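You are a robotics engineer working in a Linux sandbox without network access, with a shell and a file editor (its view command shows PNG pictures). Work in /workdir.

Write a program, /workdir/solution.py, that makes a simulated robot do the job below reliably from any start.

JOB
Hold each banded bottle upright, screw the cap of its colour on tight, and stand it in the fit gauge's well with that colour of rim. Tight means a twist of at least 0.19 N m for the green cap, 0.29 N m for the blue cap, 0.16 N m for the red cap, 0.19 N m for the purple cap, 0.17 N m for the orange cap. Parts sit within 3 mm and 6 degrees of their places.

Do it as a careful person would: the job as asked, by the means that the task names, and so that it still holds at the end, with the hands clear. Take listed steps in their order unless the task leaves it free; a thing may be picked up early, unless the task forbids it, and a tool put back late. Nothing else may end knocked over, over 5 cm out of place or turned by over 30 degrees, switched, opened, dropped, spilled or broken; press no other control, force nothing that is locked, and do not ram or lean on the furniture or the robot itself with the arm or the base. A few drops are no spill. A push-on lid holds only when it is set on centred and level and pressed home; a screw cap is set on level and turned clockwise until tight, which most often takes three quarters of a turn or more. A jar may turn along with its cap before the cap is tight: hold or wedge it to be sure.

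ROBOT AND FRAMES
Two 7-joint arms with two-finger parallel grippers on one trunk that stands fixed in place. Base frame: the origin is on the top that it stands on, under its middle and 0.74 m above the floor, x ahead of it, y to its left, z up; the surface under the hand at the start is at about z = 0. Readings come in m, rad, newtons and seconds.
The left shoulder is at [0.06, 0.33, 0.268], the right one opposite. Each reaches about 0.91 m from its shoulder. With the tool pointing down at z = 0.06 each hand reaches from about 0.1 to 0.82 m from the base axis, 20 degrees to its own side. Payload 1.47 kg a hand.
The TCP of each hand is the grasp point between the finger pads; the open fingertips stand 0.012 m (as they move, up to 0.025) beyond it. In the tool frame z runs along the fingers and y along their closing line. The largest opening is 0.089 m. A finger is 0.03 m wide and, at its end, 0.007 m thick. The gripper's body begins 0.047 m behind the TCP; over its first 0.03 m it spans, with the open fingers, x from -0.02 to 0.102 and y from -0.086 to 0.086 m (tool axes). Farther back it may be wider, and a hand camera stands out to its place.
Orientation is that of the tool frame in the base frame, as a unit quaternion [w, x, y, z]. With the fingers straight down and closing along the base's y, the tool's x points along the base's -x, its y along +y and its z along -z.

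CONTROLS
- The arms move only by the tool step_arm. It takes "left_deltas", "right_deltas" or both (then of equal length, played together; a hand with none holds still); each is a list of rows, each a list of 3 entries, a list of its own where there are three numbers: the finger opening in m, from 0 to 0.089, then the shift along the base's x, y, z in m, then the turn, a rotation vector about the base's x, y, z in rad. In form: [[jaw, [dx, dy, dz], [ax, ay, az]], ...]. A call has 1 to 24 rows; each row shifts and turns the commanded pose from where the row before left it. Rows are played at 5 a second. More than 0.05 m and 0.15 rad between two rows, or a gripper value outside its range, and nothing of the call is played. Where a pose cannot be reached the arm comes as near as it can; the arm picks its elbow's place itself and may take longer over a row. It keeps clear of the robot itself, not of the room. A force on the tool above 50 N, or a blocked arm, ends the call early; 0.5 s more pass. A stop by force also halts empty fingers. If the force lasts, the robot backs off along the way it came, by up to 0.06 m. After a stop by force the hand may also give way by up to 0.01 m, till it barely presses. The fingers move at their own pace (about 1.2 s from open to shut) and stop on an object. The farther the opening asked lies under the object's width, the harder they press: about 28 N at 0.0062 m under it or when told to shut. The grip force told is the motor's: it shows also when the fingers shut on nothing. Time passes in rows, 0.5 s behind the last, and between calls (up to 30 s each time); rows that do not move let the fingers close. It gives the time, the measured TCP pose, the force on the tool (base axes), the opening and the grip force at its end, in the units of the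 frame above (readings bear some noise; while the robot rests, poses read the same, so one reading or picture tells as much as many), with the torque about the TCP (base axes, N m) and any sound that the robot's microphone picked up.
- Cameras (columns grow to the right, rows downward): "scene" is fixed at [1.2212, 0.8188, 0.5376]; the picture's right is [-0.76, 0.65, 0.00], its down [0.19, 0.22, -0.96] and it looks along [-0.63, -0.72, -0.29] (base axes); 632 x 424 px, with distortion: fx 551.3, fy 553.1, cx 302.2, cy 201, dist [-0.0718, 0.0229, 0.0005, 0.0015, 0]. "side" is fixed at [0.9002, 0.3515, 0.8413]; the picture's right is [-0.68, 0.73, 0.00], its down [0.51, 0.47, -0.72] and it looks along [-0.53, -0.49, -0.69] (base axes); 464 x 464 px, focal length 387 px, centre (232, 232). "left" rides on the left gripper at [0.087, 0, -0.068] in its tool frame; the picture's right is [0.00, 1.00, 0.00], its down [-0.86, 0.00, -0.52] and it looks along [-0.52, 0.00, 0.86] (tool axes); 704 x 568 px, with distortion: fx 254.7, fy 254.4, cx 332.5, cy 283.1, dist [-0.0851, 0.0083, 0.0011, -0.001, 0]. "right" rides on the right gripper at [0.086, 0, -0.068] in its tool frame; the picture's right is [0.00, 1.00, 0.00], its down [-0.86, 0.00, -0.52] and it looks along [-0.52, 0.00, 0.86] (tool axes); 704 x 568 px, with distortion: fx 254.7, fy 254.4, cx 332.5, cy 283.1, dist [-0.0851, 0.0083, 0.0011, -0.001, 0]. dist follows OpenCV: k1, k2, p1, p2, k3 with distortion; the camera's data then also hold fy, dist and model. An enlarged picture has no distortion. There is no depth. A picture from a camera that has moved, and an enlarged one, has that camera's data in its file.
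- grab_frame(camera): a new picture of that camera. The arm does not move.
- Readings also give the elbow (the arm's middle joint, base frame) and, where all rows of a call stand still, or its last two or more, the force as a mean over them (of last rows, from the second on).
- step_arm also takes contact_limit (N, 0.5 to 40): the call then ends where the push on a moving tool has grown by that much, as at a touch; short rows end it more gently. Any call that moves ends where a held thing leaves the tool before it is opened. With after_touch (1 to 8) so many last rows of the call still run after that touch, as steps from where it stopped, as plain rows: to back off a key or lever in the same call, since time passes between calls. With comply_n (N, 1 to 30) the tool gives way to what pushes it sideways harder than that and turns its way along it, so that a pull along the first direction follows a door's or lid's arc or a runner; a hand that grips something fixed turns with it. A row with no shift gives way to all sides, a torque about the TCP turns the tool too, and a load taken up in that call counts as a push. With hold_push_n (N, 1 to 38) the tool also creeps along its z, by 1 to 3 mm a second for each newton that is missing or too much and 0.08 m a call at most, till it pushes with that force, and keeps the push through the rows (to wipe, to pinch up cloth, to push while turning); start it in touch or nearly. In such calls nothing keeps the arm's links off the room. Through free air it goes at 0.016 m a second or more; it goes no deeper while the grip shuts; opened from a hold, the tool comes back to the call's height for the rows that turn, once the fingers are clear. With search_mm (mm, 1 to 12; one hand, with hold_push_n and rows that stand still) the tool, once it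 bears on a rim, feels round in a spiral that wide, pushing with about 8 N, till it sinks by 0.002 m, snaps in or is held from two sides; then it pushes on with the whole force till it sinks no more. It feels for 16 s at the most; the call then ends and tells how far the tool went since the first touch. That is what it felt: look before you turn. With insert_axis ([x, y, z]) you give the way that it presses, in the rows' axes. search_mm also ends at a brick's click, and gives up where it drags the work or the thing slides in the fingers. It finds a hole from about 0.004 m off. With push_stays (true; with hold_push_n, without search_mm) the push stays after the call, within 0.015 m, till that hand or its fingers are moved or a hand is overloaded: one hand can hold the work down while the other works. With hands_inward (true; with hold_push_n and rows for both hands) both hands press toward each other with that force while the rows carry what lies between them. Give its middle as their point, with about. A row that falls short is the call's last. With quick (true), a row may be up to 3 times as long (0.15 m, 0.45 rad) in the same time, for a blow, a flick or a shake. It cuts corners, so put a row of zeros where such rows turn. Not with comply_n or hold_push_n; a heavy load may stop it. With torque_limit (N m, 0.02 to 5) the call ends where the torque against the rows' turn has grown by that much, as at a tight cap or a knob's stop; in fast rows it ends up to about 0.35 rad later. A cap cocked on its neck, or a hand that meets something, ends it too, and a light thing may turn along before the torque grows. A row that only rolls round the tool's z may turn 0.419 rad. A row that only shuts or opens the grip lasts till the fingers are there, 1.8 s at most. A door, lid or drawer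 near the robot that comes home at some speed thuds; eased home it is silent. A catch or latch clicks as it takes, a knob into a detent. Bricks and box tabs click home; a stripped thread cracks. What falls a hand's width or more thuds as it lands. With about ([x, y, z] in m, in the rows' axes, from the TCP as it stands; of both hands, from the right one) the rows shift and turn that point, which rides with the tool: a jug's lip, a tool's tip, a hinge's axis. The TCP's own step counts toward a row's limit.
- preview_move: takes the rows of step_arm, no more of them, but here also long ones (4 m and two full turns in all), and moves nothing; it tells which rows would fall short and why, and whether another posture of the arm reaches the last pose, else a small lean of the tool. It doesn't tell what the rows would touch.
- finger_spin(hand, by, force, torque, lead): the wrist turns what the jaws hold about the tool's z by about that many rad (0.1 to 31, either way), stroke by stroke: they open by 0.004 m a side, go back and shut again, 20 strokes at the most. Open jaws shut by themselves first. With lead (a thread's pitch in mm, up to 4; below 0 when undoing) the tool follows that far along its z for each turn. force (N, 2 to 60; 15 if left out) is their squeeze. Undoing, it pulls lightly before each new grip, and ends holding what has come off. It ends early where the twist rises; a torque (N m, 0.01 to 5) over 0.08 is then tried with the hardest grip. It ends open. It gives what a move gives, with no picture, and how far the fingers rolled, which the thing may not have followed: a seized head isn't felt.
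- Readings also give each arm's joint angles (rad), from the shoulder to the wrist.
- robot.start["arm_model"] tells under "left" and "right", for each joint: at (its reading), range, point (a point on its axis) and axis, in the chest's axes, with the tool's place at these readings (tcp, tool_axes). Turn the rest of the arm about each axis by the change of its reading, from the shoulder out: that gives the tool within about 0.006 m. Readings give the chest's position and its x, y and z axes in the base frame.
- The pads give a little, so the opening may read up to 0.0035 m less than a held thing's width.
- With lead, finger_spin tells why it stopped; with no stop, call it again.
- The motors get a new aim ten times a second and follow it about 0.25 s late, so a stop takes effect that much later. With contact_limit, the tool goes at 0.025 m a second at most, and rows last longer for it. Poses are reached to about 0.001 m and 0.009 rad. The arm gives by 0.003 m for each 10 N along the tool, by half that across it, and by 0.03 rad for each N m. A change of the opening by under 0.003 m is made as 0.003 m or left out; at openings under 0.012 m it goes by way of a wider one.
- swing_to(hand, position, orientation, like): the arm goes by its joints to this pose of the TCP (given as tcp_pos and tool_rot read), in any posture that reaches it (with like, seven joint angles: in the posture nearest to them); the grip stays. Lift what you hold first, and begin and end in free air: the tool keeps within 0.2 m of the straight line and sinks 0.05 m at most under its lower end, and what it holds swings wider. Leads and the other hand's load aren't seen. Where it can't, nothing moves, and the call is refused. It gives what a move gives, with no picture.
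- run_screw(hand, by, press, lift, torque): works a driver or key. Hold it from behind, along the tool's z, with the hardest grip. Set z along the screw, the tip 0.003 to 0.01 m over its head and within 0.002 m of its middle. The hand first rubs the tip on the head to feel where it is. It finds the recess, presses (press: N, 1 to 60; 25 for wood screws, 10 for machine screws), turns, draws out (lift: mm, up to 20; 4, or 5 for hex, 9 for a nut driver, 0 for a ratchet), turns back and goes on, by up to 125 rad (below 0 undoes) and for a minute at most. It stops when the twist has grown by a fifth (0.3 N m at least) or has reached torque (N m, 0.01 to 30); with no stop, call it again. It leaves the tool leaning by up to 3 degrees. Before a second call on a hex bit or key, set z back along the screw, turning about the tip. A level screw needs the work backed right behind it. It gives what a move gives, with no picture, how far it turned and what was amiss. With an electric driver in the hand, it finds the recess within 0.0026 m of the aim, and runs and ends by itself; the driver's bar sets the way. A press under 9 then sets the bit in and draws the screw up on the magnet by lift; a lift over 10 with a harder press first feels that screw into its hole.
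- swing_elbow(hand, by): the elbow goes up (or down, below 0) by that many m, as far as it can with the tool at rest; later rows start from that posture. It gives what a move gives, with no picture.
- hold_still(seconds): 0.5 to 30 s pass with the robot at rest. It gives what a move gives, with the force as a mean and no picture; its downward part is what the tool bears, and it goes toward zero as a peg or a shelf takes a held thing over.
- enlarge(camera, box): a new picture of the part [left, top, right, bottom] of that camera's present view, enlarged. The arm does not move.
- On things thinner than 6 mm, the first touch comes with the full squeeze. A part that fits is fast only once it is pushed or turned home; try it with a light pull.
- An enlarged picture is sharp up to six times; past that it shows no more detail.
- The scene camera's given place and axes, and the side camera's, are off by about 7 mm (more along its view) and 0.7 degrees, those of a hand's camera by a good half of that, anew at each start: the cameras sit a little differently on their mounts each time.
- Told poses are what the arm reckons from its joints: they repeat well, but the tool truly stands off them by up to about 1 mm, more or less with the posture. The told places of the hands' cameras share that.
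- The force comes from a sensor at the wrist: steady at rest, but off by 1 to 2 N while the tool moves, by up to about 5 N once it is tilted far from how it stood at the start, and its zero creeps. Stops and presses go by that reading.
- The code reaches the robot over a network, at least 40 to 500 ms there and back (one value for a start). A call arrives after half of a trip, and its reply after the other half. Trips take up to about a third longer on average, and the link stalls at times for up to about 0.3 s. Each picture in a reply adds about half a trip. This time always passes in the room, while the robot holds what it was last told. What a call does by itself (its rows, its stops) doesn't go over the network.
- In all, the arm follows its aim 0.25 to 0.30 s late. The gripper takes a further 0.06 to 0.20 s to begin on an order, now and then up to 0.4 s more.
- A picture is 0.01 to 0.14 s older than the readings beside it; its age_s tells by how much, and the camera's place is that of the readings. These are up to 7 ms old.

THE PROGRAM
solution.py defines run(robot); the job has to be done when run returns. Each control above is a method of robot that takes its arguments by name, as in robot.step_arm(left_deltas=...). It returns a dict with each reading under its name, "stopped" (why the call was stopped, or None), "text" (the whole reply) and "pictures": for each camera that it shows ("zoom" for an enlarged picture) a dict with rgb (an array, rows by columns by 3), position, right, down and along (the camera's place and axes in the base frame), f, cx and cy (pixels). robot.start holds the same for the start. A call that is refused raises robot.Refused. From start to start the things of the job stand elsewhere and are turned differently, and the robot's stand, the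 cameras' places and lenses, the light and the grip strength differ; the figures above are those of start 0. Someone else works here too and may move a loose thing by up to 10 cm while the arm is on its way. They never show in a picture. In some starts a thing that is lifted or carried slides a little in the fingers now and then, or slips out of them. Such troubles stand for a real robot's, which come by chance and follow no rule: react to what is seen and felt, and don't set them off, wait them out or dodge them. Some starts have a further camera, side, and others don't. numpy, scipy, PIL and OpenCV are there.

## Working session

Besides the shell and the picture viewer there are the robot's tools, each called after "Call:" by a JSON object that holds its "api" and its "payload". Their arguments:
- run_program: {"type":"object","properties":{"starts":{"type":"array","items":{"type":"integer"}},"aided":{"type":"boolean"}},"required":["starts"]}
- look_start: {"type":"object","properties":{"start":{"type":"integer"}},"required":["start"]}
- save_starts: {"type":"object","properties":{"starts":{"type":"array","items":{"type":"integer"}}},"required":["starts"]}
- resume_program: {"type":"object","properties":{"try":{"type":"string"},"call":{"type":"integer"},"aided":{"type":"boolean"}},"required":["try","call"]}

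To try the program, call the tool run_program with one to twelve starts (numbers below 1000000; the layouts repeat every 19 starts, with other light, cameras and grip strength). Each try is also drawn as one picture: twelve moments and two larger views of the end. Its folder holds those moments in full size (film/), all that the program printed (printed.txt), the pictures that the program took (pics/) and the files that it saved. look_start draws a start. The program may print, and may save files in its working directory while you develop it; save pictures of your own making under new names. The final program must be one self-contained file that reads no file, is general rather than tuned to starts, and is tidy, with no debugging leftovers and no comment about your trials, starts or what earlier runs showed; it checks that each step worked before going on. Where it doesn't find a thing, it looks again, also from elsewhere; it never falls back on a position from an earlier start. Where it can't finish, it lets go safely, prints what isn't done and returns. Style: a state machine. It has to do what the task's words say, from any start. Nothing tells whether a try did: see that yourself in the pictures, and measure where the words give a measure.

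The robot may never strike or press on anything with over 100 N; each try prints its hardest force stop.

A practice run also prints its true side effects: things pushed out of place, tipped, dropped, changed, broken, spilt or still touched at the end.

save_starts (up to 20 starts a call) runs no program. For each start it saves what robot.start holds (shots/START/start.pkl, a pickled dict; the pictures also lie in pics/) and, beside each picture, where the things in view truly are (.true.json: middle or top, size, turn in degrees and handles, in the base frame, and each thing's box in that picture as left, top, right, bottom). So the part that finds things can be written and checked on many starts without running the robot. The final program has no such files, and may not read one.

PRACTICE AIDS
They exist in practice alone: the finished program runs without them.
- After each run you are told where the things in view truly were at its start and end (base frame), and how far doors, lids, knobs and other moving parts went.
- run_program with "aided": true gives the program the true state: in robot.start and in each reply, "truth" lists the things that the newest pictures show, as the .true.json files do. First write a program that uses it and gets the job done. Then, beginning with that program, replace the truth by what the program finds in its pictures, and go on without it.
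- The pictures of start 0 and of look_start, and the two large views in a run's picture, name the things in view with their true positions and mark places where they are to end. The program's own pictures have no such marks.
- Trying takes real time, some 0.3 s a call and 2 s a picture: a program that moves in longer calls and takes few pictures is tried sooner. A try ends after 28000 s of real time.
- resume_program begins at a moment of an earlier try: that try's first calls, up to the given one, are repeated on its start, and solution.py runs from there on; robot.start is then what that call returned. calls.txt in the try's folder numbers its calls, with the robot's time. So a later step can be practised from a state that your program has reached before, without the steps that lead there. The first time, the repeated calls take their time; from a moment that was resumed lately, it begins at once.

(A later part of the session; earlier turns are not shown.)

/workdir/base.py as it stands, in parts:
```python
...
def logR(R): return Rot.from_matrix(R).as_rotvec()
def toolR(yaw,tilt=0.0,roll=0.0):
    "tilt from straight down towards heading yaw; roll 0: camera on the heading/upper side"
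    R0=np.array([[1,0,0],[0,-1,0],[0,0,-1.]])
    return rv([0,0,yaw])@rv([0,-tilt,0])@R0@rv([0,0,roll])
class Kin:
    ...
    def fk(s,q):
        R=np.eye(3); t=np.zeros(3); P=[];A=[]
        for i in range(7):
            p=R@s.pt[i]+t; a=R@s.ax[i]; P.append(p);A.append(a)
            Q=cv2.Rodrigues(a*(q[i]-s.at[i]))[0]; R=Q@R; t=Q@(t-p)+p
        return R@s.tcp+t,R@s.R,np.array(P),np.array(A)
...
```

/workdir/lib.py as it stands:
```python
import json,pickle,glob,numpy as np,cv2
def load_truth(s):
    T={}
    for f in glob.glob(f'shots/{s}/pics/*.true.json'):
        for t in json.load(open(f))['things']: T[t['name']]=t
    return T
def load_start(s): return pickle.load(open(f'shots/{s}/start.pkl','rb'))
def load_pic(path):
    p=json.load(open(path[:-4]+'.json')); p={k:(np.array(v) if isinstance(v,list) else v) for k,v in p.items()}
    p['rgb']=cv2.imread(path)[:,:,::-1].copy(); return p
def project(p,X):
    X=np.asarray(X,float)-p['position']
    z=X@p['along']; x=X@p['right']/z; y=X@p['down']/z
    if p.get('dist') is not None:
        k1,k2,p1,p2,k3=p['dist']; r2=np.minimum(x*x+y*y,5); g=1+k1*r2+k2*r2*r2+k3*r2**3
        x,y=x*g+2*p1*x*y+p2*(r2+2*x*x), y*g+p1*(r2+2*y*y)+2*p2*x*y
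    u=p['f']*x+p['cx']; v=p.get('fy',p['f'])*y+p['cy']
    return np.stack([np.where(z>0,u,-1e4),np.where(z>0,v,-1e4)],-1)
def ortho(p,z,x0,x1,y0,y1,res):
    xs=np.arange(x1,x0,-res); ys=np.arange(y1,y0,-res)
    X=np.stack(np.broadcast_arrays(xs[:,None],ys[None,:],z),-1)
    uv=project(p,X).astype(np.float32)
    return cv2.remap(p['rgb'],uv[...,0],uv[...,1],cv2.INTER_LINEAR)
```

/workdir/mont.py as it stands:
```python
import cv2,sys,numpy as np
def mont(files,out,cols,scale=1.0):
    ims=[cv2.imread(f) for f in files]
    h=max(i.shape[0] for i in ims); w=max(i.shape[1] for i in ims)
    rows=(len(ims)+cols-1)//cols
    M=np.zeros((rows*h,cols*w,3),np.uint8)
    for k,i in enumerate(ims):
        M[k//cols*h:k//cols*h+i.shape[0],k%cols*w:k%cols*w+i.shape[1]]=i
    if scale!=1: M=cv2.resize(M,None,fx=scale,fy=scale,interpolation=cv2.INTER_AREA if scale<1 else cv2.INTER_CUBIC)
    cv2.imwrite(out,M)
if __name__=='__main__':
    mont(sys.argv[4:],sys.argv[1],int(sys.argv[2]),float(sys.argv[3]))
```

View /workdir/v/a.png

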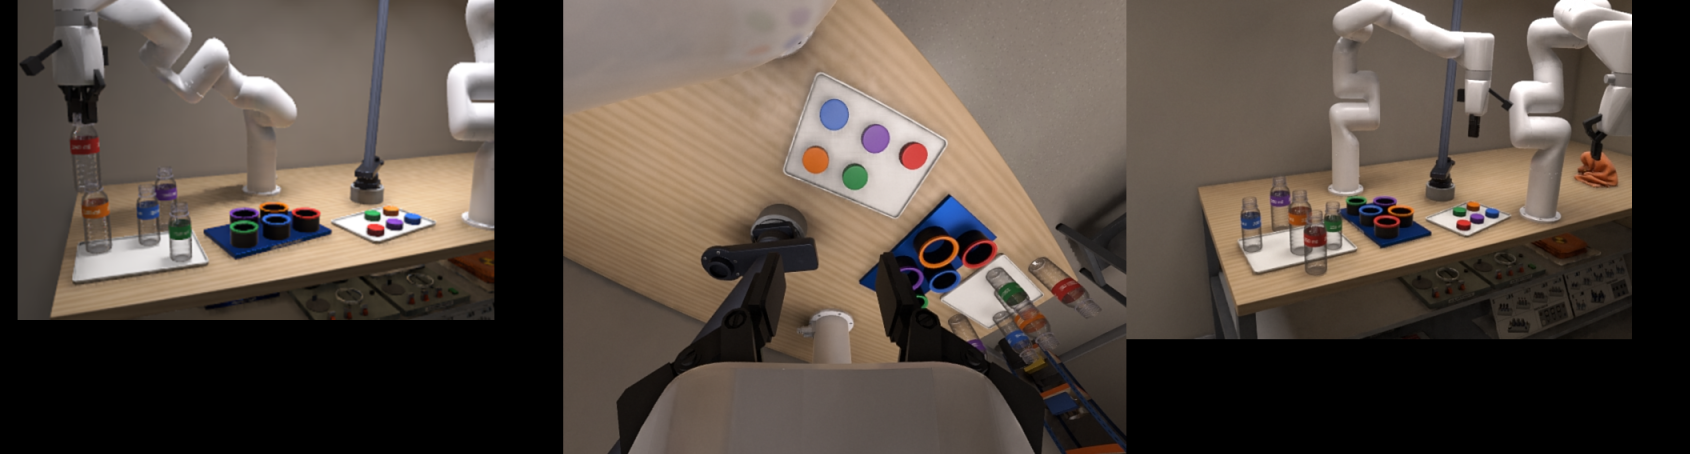

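```bash
cd /workdir; cat > t5.py <<'E'
from lib import *
import os
WELL=dict(green=(-.086,-.037),blue=(0,-.037),red=(.086,-.037),purple=(-.043,.037),orange=(.043,.037))
S={}
def samp(p,X,key):
    uv=project(p,X); H,W=p['rgb'].shape[:2]
    ok=(uv[:,0]>3)&(uv[:,0]<W-3)&(uv[:,1]>3)&(uv[:,1]<(330 if H>500 else H-3))
    if ok.mean()<.9: return
    c=p['rgb'][uv[ok,1].round().astype(int),uv[ok,0].round().astype(int)]
    hsv=cv2.cvtColor(c[None].astype(np.float32)/255,cv2.COLOR_RGB2HSV)[0]
    if 'rim' in key or 'band' in key or 'wall' in key:
        k=np.argsort(-hsv[:,1]*hsv[:,2])[:max(3,len(c)//3)]; c=c[k]
    m=np.median(c,0); hsv=cv2.cvtColor(m[None,None].astype(np.float32)/255,cv2.COLOR_RGB2HSV)[0,0]
    if hsv[0]>330: hsv[0]-=360
    S.setdefault(key,[]).append(hsv)
a=np.linspace(0,2*np.pi,40); ring=np.c_[np.cos(a),np.sin(a),0*a]
for s in sorted(int(x) for x in os.listdir('shots')):
    d=load_start(s); T=load_truth(s)
    for cam in('right','left'):
        p=d['pictures'][cam]; g=T['fit gauge']; y=np.radians(g['yaw']); Rz=np.array([[np.cos(y),-np.sin(y)],[np.sin(y),np.cos(y)]])
        for c in WELL:
            t=T[c+' cap']; samp(p,np.array(t['centre'])+[0,0,.009]+ring*.01,c+' cap')
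            t=T[c+' banded bottle']; D=t['size'][0]; ctr=np.array([*t['centre'][:2],t['foot_top_z'][1]-.058]); v=p['position']-ctr
            if np.hypot(*v[:2])>.15:
                b=np.arctan2(v[1],v[0])+np.linspace(-.8,.8,20); samp(p,ctr+np.c_[np.cos(b),np.sin(b),0*b]*D/2,c+' band')
            samp(p,np.r_[g['centre'][:2]+Rz@WELL[c],.054]+ring*(D/2+.006),c+' rim')
        samp(p,np.r_[g['centre'][:2]+Rz@[.11,.06],.012]+ring*.008,'plate')
        samp(p,np.array([.2,-.5,0])+ring*.02,'wood'); samp(p,np.array([.3,-.45,0])+ring*.02,'wood'); 
        samp(p,np.array([.55,.1,0])+ring*.02,'floor'); 
        samp(p,(np.array(T['green cap']['centre'])*2-T['orange cap']['centre'])*[1,1,.3]+ring*.006,'tray')
for k in sorted(S):
    A=np.array(S[k]); print(f'{k:12s}',len(A),*[np.percentile(A[:,i],[0,5,50,95,100]).round(0 if i==0 else 2) for i in range(3)])
E
python3 t5.py; python3 mont.py v/a.png 6 0.45 $(for i in 2 5 6 9 12 14 17 19 21 23 100 102 1000 1002 50000 50002 700000 700002; do echo shots/$i/pics/000_right.png; done)
```

```text
blue band    15 [218. 218. 220. 224. 226.] [0.4  0.44 0.67 0.71 0.71] [0.29 0.29 0.37 0.53 0.56]
blue cap     15 [217. 217. 220. 234. 246.] [0.26 0.42 0.62 0.75 0.75] [0.6  0.61 0.74 0.87 0.87]
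blue rim     74 [190. 216. 218. 220. 227.] [0.54 0.65 0.7  0.83 0.92] [0.43 0.53 0.72 0.88 0.98]
floor        74 [ 14.  27.  34.  45. 135.] [0.05 0.07 0.17 0.25 0.31] [0.18 0.23 0.39 0.55 0.62]
green band   43 [ 50. 108. 124. 133. 134.] [0.19 0.38 0.57 0.63 0.65] [0.24 0.25 0.32 0.41 0.48]
green cap    23 [115. 126. 135. 140. 142.] [0.21 0.47 0.64 0.69 0.69] [0.55 0.57 0.67 0.81 0.84]
green rim    65 [ 34. 131. 138. 214. 218.] [0.41 0.54 0.62 0.92 0.93] [0.3  0.43 0.58 0.76 0.95]
orange band  17 [21. 21. 24. 26. 27.] [0.35 0.62 0.86 0.93 0.96] [0.36 0.4  0.52 0.66 0.71]
orange cap   8 [20. 22. 30. 32. 32.] [0.47 0.55 0.89 0.97 0.99] [0.81 0.81 0.9  1.   1.  ]
orange rim   67 [ 14.  21.  27.  31. 211.] [0.56 0.65 0.79 0.94 0.97] [0.49 0.75 0.9  0.99 1.  ]
plate        70 [ -6.  28. 216. 224. 326.] [0.27 0.6  0.86 0.94 0.97] [0.04 0.27 0.59 1.   1.  ]
purple band  34 [-10. 271. 286. 310. 323.] [0.26 0.31 0.51 0.58 0.6 ] [0.2  0.23 0.31 0.41 0.45]
purple cap   35 [258. 266. 274. 284. 289.] [0.16 0.37 0.55 0.61 0.62] [0.54 0.57 0.68 0.84 0.89]
purple rim   63 [ 23. 216. 270. 278. 280.] [0.39 0.51 0.57 0.87 0.91] [0.36 0.48 0.64 0.78 0.97]
red band     17 [3. 3. 4. 6. 6.] [0.75 0.76 0.8  0.85 0.85] [0.35 0.36 0.46 0.55 0.6 ]
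red cap      50 [-1.  0.  3.  5.  6.] [0.44 0.48 0.73 0.82 0.83] [0.71 0.74 0.88 1.   1.  ]
red rim      68 [-16.  -6.   3. 216. 229.] [0.43 0.59 0.74 0.79 0.89] [0.6  0.65 0.79 0.94 0.99]
tray         47 [  0.   0.  43. 191. 300.] [0.   0.   0.03 0.11 0.16] [0.83 0.85 0.97 1.   1.  ]
wood         64 [29. 30. 32. 35. 38.] [0.19 0.24 0.37 0.46 0.5 ] [0.38 0.45 0.62 0.8  0.85]
```

View /workdir/v/a.png

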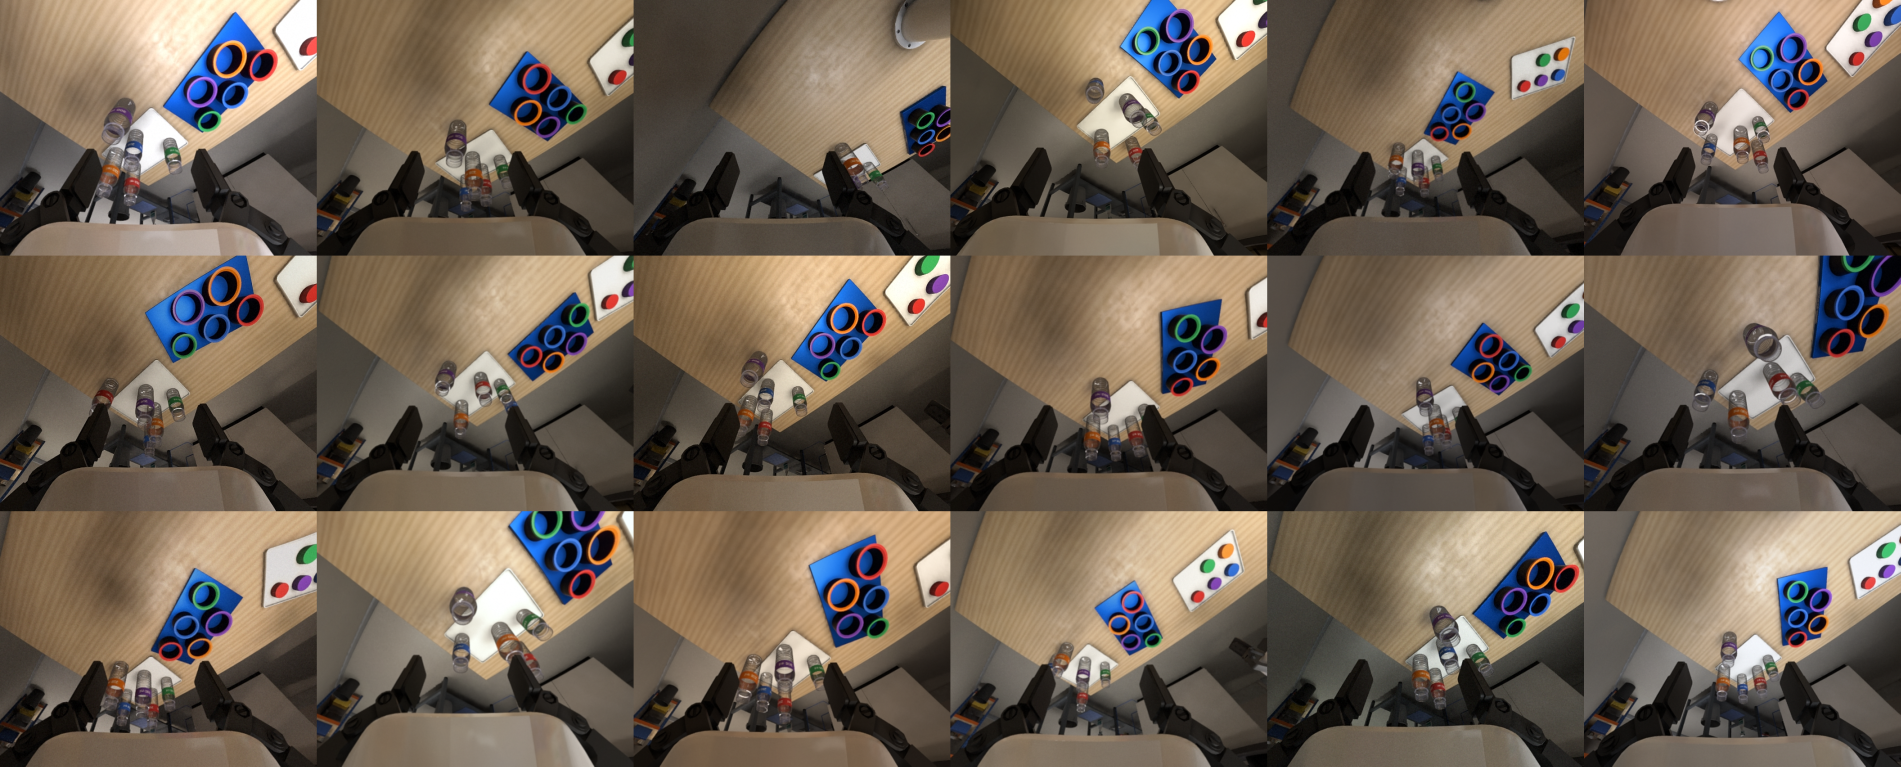

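```bash
cd /workdir; cat > t6.py <<'E'
exec(open('base.py').read())
from lib import *
st=load_start(0); K=Kin(st,'left')
def ikf(K,pos,R,q0,fix):
    q=np.array(q0,float); free=[i for i in range(7) if i!=fix]
    for k in range(80):
        p,Rc,P,A=K.fk(q); e=np.r_[pos-p,0.3*logR(R@Rc.T)]
        if np.linalg.norm(e)<1e-4: break
        J=np.vstack([np.cross(A,p-P).T,0.3*A.T])[:,free]
        dq=J.T@np.linalg.solve(J@J.T+1e-4*np.eye(6),e); dq*=min(1,0.3/np.abs(dq).max())
        q[free]+=dq; q=np.clip(q,K.rng[:,0]+.03,K.rng[:,1]-.03)
    return q,np.linalg.norm(e)
for P in [(0.31,0.10),(0.38,0.03),(0.46,-0.05),(0.55,-0.13)]:
  for hd in (-100,-120,-135,-155):
    R=toolR(np.radians(hd),np.radians(87)); out=[]
    for j1 in (0,-0.7,-1.2):
        q,e=ikf(K,np.array([*P,0.062]),R,[j1,0.6,-j1*1.2,2.2,1,1.8,-2.6],0)
        out.append(f'{q.round(1)} {K.fk(q)[2][3].round(2)}' if e<1e-3 else 'x')
    print(P,hd,*out)
K=Kin(st,'right')
for r,z,t in [(0.2,0.15,0),(0.2,0.3,0),(0.22,0.37,0),(0.28,0.37,0),(0.6,0.37,0),(0.65,0.15,0),(.85,.15,.85),(.85,.33,.95),(.45,.15,.9),(.42,.03,0),(.3,.03,0)]:
    q,e=ikf(K,np.array([.06+r,-.33,z]),toolR(0,t),[0,0,0,1.5,0,1.2,0],2); print(r,z,t,q.round(2),round(e,3),K.fk(q)[2][3].round(2))
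E
python3 t6.py
```

```text
(0.31, 0.1) -100 x [-0.7  0.7  0.6  2.6  1.2  1.2 -3. ] [0.24 0.45 0.47] [-1.2  1.1  1.   2.6  0.8  0.8 -2.7] [0.2  0.56 0.39]
(0.31, 0.1) -120 [ 0.   0.6  0.   2.3  1.1  1.6 -3. ] [0.28 0.33 0.47] [-0.7  0.8  0.7  2.4  0.8  1.2 -2.7] [0.27 0.46 0.44] [-1.2  1.4  1.   2.4  0.1  1.  -2.2] [0.21 0.59 0.31]
(0.31, 0.1) -135 [ 0.   0.7  0.1  2.1  0.9  1.7 -2.9] [0.29 0.32 0.45] [-0.7  1.   0.8  2.2  0.4  1.3 -2.5] [0.29 0.47 0.4 ] [-1.2  1.8  1.2  2.2 -0.4  1.3 -1.8] [0.21 0.58 0.19]
(0.31, 0.1) -155 [ 0.   0.9  0.3  1.9  0.6  1.8 -2.7] [0.32 0.32 0.42] [-0.7  1.3  1.   1.9  0.   1.6 -2.2] [0.31 0.48 0.31] x
(0.38, 0.03) -100 [ 0.   0.6  0.2  2.3  1.5  1.4 -3. ] [0.28 0.32 0.47] [-0.7  0.9  0.9  2.4  1.2  0.9 -2.9] [0.28 0.46 0.42] [-1.2  1.7  1.1  2.5 -0.1  0.4 -2. ] [0.21 0.58 0.22]
(0.38, 0.03) -120 [ 0.   0.8  0.2  2.   1.1  1.5 -2.8] [0.3  0.32 0.44] [-0.7  1.1  0.9  2.1  0.6  1.  -2.4] [0.3  0.48 0.36] x
(0.38, 0.03) -135 [ 0.   0.9  0.3  1.8  0.9  1.6 -2.7] [0.32 0.32 0.41] [-0.7  1.4  1.1  1.9  0.1  1.2 -2.1] [0.31 0.48 0.29] x
(0.38, 0.03) -155 [ 0.   1.1  0.4  1.5  0.6  1.8 -2.5] [0.34 0.31 0.36] x x
(0.46, -0.05) -100 [ 0.   0.8  0.4  2.   1.5  1.3 -2.8] [0.31 0.31 0.43] [-0.7  1.4  1.1  2.1  0.7  0.5 -2.4] [0.31 0.48 0.29] x
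(0.46, -0.05) -120 [ 0.   1.   0.4  1.7  1.1  1.4 -2.6] [0.33 0.31 0.39] [-0.7  1.9  1.4  1.7 -0.3  1.  -1.7] [0.3  0.47 0.16] x
(0.46, -0.05) -135 [ 0.   1.2  0.5  1.3  0.8  1.6 -2.4] [0.35 0.31 0.33] x x
(0.46, -0.05) -155 x x x
(0.55, -0.13) -100 [ 0.   1.1  0.6  1.5  1.3  1.  -2.5] [0.34 0.3  0.35] x x
(0.55, -0.13) -120 [ 0.   1.5  0.8  1.   0.7  1.3 -2.2] [0.36 0.29 0.27] x x
(0.55, -0.13) -135 x x x
(0.55, -0.13) -155 x x x
0.2 0.15 0 [ 0.   -1.01  0.    3.01  0.    1.14  0.  ] 0.0 [-0.16 -0.33  0.47]
0.2 0.3 0 [ 0.   -1.    0.    2.58  0.    1.57  0.  ] 0.0 [-0.16 -0.33  0.47]
0.22 0.37 0 [ 0.   -0.86  0.    2.31  0.    1.69  0.  ] 0.0 [-0.13 -0.33  0.5 ]
0.28 0.37 0 [ 0.   -0.65  0.    2.21  0.    1.59  0.  ] 0.0 [-0.08 -0.33  0.53]
0.6 0.37 0 [0.   0.54 0.   0.89 0.   1.71 0.  ] 0.0 [ 0.26 -0.33  0.49]
0.65 0.15 0 [0.   0.7  0.   1.27 0.   1.17 0.  ] 0.0 [ 0.29 -0.33  0.46]
0.85 0.15 0.85 [ 0.    1.06  0.    1.05 -0.    0.18  0.  ] 0.0 [ 0.34 -0.33  0.37]
0.85 0.33 0.95 [ 0.    0.85  0.    0.98 -0.    0.37  0.  ] 0.0 [ 0.31 -0.33  0.42]
0.45 0.15 0.9 [ 0.    0.02  0.    2.9   0.   -0.67 -0.  ] 0.0 [ 0.12 -0.33  0.56]
0.42 0.03 0 [0.   0.22 0.   2.43 0.   0.49 0.  ] 0.0 [ 0.17 -0.33  0.54]
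0.3 0.03 0 [ 0.   -0.1   0.    2.85  0.    0.39  0.  ] 0.0 [ 0.08 -0.33  0.56]
```

```bash
cd /workdir; cat > t7.py <<'E'
from lib import *
def orthouw(p,z,res=0.003):
    u=np.arange(-.5,1.1,res); w=np.arange(.5,-.9,-res)
    U,W=np.meshgrid(u,w); X=np.stack([(U+W)/2**.5,(W-U)/2**.5,U*0+z],-1)
    uv=project(p,X).astype(np.float32); o=cv2.remap(p['rgb'],uv[...,0],uv[...,1],cv2.INTER_LINEAR)[:,:,::-1].copy()
    o=(255*(o/255.)**.6).astype(np.uint8)
    for a in np.arange(-.5,1.1,.1):
        for b in np.arange(-.9,.5,.1): cv2.circle(o,(int(round((a+.5)/res)),int(round((.5-b)/res))),2 if abs(a)<.01 or abs(b)<.01 else 1,(0,255,255),-1)
    return o
a=load_start(6)['pictures']['right']; b=load_start(15)['pictures']['right']; c=load_pic('runs/004_start1/pics/023_right.png')
cv2.imwrite('v/a.png',np.hstack([orthouw(a,0),orthouw(a,-.74),orthouw(c,0)]))
E
python3 t7.py
```

```text
(no output)
```

View /workdir/v/a.png

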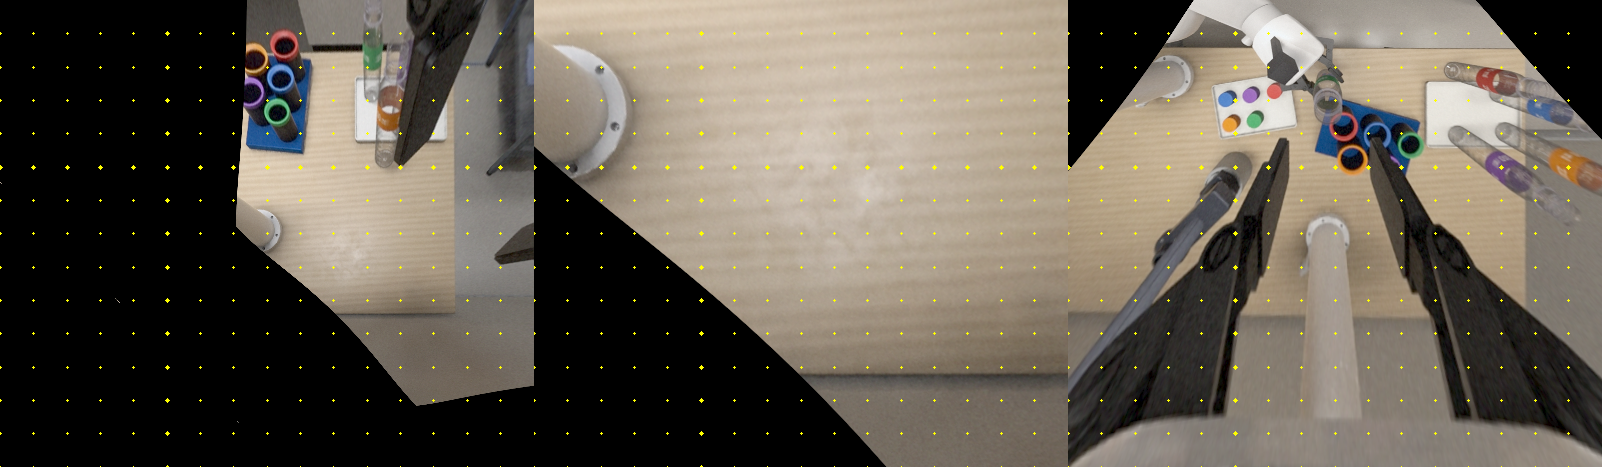

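```bash
cd /workdir; cat > t8.py <<'E'
exec(open('base.py').read())
from lib import *
exec(open('t6.py').read().split("for P in")[0].split("K=Kin(st,'left')")[1])
WELL=dict(green=(-.086,-.037),blue=(0,-.037),red=(.086,-.037),purple=(-.043,.037),orange=(.043,.037))
K=Kin(load_start(0),'right')
for s in range(19):
    g=load_truth(s)['fit gauge']; y=np.radians(g['yaw']); Rz=np.array([[np.cos(y),-np.sin(y)],[np.sin(y),np.cos(y)]]); o=[]
    for c in WELL:
        p=g['centre'][:2]+Rz@WELL[c]; d=p-[.06,-.33]; a=np.arctan2(d[1],d[0])
        q,e=ikf(K,np.r_[p,.2],toolR(a),[a,0,0,1.5,0,1.2,0],2); el=K.fk(q)[2][3]; o.append(((el[0]+el[1])/2**.5,np.hypot(*d),c))
    print(s,np.round(min(o)[:2],3),min(o)[2],round(max(x[1] for x in o),3),end=' | ')
def balls(K,q,sg):
    p,R,P,A=K.fk(q); B=[]
    def seg(a,b,r,n): 
        for t in np.linspace(0,1,n): B.append([*(a+(b-a)*t),r])
    S,E,W,F=P[1],P[3],P[5],P[6]; up=A[2]*sg; a2=A[1]; a4=A[3]*sg; a6=A[5]*sg
    seg(S-[0,0,.25],S,.048,6)
    seg(S,S+a2*.065,.052,2); seg(S+a2*.065,S+a2*.055+up*.1,.05,3); seg(S+up*.14,S+up*.21,.047,2)
    seg(S+up*.21,E,.05,2); seg(E,E+a4*.055,.048,2)
    fore=-A[4]*sg if (W-E)@A[4]*sg<0 else A[4]*sg
    knee=W-fore*.26
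    seg(E+a4*.055,knee+a4*.02,.046,3); seg(knee,W,.043,6)
    seg(W,F+R[:,2]*-0.097,.045,2); seg(F-R[:,2]*.097,F,.042,3)
    return np.array(B)
ims=[]
for s,cam in((4,'scene'),(14,'scene'),(102,'scene')):
    d=load_start(s); p=d['pictures'][cam]; im=(255*(p['rgb'][:,:,::-1]/255.)**.7).astype(np.uint8).copy()
    for h,sg in(('left',-1),('right',1)):
        for b in balls(Kin(d,h),np.array(d[h+'_joint angles']),sg):
            uv=project(p,b[:3]); cv2.circle(im,tuple(uv.round().astype(int)),int(b[3]*p['f']/((b[:3]-p['position'])@p['along'])),(0,0,255) if sg>0 else (255,0,0),1)
    for b in [(0,0,.02,.05),(0,0,.08,.05),(0,0,.2,.02),(-.04,0,.3,.02),(-.08,0,.5,.02)]:
        b=np.array(b); uv=project(p,b[:3]); cv2.circle(im,tuple(uv.round().astype(int)),int(b[3]*p['f']/((b[:3]-p['position'])@p['along'])),(0,255,0),1)
    ims.append(im)
cv2.imwrite('v/a.png',np.hstack(ims))
B=balls(K,np.array([-2.24,0.78,2.33,2.13,-0.55,1.61,0.35]),1); print(((B[:,0]+B[:,1])/2**.5-B[:,3]).min())
E
python3 t8.py
```

```text
0 [-0.238  0.361] green 0.465 | 1 [-0.325  0.279] orange 0.372 | 2 [-0.294  0.306] orange 0.438 | 3 [-0.284  0.317] purple 0.457 | 4 [-0.286  0.294] green 0.465 | 5 [-0.271  0.311] red 0.452 | 6 [-0.298  0.301] green 0.471 | 7 [-0.379  0.235] green 0.389 | 8 [-0.288  0.308] purple 0.451 | 9 [-0.38   0.229] green 0.391 | 10 [-0.158  0.451] purple 0.594 | 11 [-0.317  0.266] red 0.434 | 12 [-0.248  0.323] green 0.489 | 13 [-0.228  0.355] red 0.505 | 14 [-0.369  0.238] green 0.405 | 15 [-0.367  0.234] green 0.404 | 16 [-0.304  0.292] red 0.453 | 17 [-0.366  0.243] orange 0.343 | 18 [-0.315  0.291] purple 0.438 | -0.4158834450099964
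```

View /workdir/v/a.png

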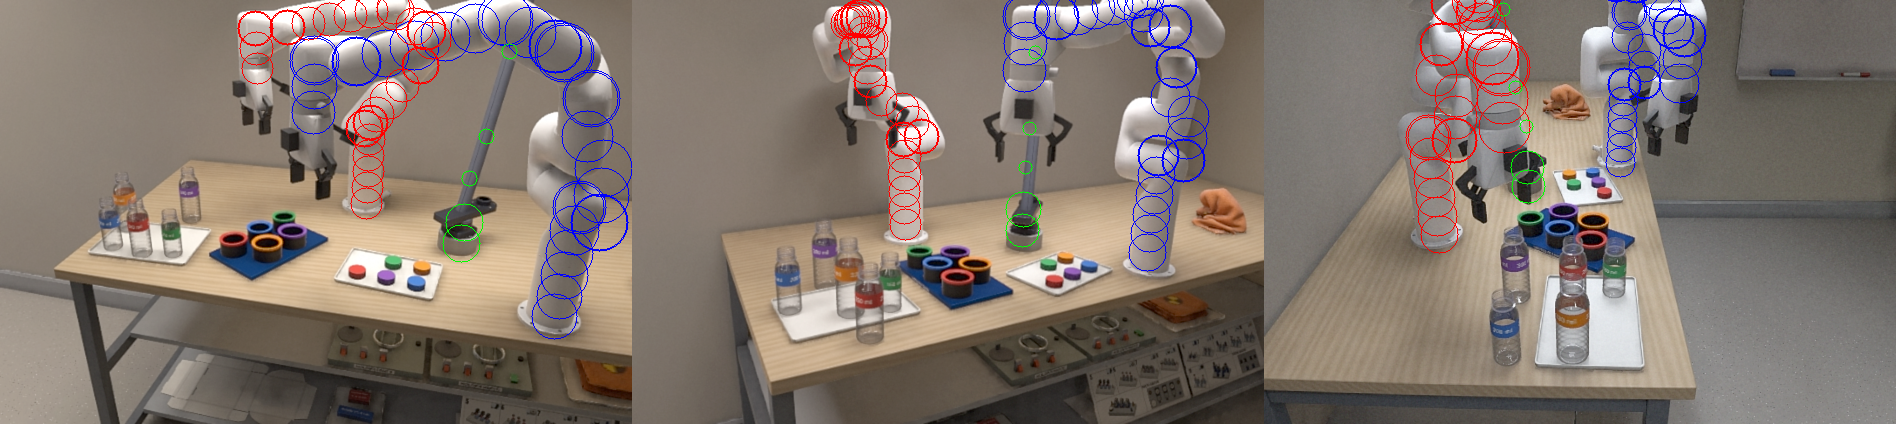

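```bash
cd /workdir && ls -la && cat base.py && ls runs
```

```text
total 108
drwxr-xr-x  7 agent agent 4096 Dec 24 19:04 .
drwxr-xr-x 22 root  root  4096 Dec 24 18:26 ..
-rw-r--r--  1 agent agent 4222 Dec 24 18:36 base.py
-rw-r--r--  1 agent agent 1050 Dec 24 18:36 e1.py
-rw-r--r--  1 agent agent 2626 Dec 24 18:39 e2.py
-rw-r--r--  1 agent agent  869 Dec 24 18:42 e3.py
-rw-r--r--  1 agent agent 2109 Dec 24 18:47 e4.py
-rw-r--r--  1 agent agent 1142 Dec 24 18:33 lib.py
-rw-r--r--  1 agent agent  585 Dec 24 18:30 mont.py
drwxr-xr-x  2 agent agent 4096 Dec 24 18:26 pics
drwxr-xr-x 14 agent agent 4096 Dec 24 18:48 runs
drwxr-xr-x 41 agent agent 4096 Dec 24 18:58 shots
-rw-r--r--  1 agent agent 6331 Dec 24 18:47 solution.py
drwxr-xr-x  3 agent agent 4096 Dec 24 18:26 start0
-rw-r--r--  1 agent agent  599 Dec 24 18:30 survey.py
-rw-r--r--  1 agent agent  514 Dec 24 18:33 t1.py
-rw-r--r--  1 agent agent  770 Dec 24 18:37 t2.py
-rw-r--r--  1 agent agent 1108 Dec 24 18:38 t3.py
-rw-r--r--  1 agent agent  699 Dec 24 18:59 t4.py
-rw-r--r--  1 agent agent 2035 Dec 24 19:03 t5.py
-rw-r--r--  1 agent agent 1197 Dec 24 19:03 t6.py
-rw-r--r--  1 agent agent  738 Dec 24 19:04 t7.py
-rw-r--r--  1 agent agent 2159 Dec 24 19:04 t8.py
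-rw-r--r--  1 agent agent 1394 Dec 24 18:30 topmap.py
drwxr-xr-x  2 agent agent 4096 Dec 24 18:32 v
import numpy as np, pickle, time, cv2
from scipy.spatial.transform import Rotation as Rot
from scipy.optimize import least_squares
np.set_printoptions(precision=4,suppress=True,linewidth=200)
def q2R(q): return Rot.from_quat([q[1],q[2],q[3],q[0]]).as_matrix()
def R2q(R):
    x,y,z,w=Rot.from_matrix(R).as_quat(); return [float(w),float(x),float(y),float(z)]
def rv(v): return Rot.from_rotvec(v).as_matrix()
def logR(R): return Rot.from_matrix(R).as_rotvec()
def toolR(yaw,tilt=0.0,roll=0.0):
    "tilt from straight down towards heading yaw; roll 0: camera on the heading/upper side"
    R0=np.array([[1,0,0],[0,-1,0],[0,0,-1.]])
    return rv([0,0,yaw])@rv([0,-tilt,0])@R0@rv([0,0,roll])
class Kin:
    def __init__(s,st,hand):
        m=st['arm_model'][hand]; c=np.array(st['chest position'])
        s.at=np.array(m['at']); s.rng=np.array(m['range']); s.pt=np.array(m['point'])+c; s.ax=np.array(m['axis']); s.ax/=np.linalg.norm(s.ax,axis=1)[:,None]
        s.tcp=np.array(m['tcp'])+c; s.R=np.array(m['tool_axes']).T
    def fk(s,q):
        R=np.eye(3); t=np.zeros(3); P=[];A=[]
        for i in range(7):
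            p=R@s.pt[i]+t; a=R@s.ax[i]; P.append(p);A.append(a)
            Q=cv2.Rodrigues(a*(q[i]-s.at[i]))[0]; R=Q@R; t=Q@(t-p)+p
        return R@s.tcp+t,R@s.R,np.array(P),np.array(A)
    def ik(s,pos,R,q0,qn=None,it=200):
        q=np.array(q0,float); qn=q.copy() if qn is None else np.array(qn)
        for k in range(it):
            p,Rc,P,A=s.fk(q); e=np.r_[pos-p,0.3*logR(R@Rc.T)]
            J=np.vstack([np.cross(A,p-P).T,0.3*A.T])
            Ji=J.T@np.linalg.inv(J@J.T+1e-4*np.eye(6))
            n=np.zeros(7); n[2]=qn[2]-q[2]
            dq=Ji@e+(np.eye(7)-np.linalg.pinv(J)@J)@n*(0.5 if k<it-20 else 0)
            dq*=min(1,0.3/np.abs(dq).max()); q=np.clip(q+dq,s.rng[:,0]+.03,s.rng[:,1]-.03)
            if np.abs(dq).max()<1e-4: break
        return q,np.linalg.norm(e)
class Bot:
    def __init__(s,robot):
        s.r=robot; s.last=robot.start; s.jaw={h:min(0.089,robot.start[h+'_finger_gap']) for h in('left','right')}
        s.kin={h:Kin(robot.start,h) for h in('left','right')} if 'arm_model' in robot.start else None
        s.truth={}; s.note(robot.start)
    def note(s,r):
        if 'left_tcp_pos' in r: s.last=r
        for t in r.get('truth',[]) or []: s.truth[t['name']]=t
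        return r
    def pos(s,h): return np.array(s.last[h+'_tcp_pos'])
    def R(s,h): return q2R(s.last[h+'_tool_rot'])
    def q(s,h): return np.array(s.last[h+'_joint angles'])
    def show(s,h,tag=''):
        r=s.last; extra=[l for l in r['text'].split('\n') if not l.startswith(('left_','right_','chest','time','right joints','left joints'))]
        print(f"[{r['time']:.1f}] {tag} {h[0]} p",s.pos(h),'z',s.R(h)[:,2].round(3),'F',r[h+'_wrist_force'],'T',r[h+'_wrist_torque'],'gap',r[h+'_finger_gap'],r[h+'_grip_force'],'q',s.q(h).round(2),r['stopped'] or '',extra or '')
    def rows(s,h,rows,**kw):
        for i in range(0,len(rows),24):
            r=s.note(s.r.step_arm(**{h+'_deltas':rows[i:i+24]},**kw))
            if r['stopped']: break
        return r
    def move(s,h,pos=None,R=None,jaw=None,v=0.04,w=0.12,**kw):
        if jaw is not None: s.jaw[h]=jaw
        d=np.zeros(3) if pos is None else np.array(pos)-s.pos(h); a=np.zeros(3) if R is None else logR(R@s.R(h).T)
        n=max(1,int(np.ceil(max(np.linalg.norm(d)/v,np.linalg.norm(a)/w))))
        return s.rows(h,[[s.jaw[h],(d/n).tolist(),(a/n).tolist()]]*n,**kw)
    def grip(s,h,jaw,n=1):
        s.jaw[h]=jaw; return s.rows(h,[[jaw,[0,0,0],[0,0,0]]]*n)
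    def swing(s,h,pos,R,seed):
        q,e=s.kin[h].ik(np.array(pos),R,seed)
        print('ik',q.round(2),round(e,4))
        return s.note(s.r.swing_to(hand=h,position=[float(x) for x in pos],orientation=R2q(R),like=q.tolist()))
    def pic(s,cam): return s.note(s.r.grab_frame(camera=cam))['pictures'][cam]
    def zoom(s,cam,P,X,size):
        X=np.array(X)-P['position']; z=X@P['along']; u=P['cx']+P['f']*(X@P['right'])/z; v=P['cy']+P['f']*(X@P['down'])/z; h=P['f']*size/z/2
        H,W=P['rgb'].shape[:2]
        box=[int(max(0,u-h*W/H)),int(max(0,v-h)),int(min(W,u+h*W/H)),int(min(H,v+h))]
        return s.note(s.r.enlarge(camera=cam,box=box))['pictures']['zoom']
002_start0
003_start1
004_start1
005_start1
006_start14
006_start15
006_start17
006_start18
006_start2
006_start3
006_start6
006_start8
```

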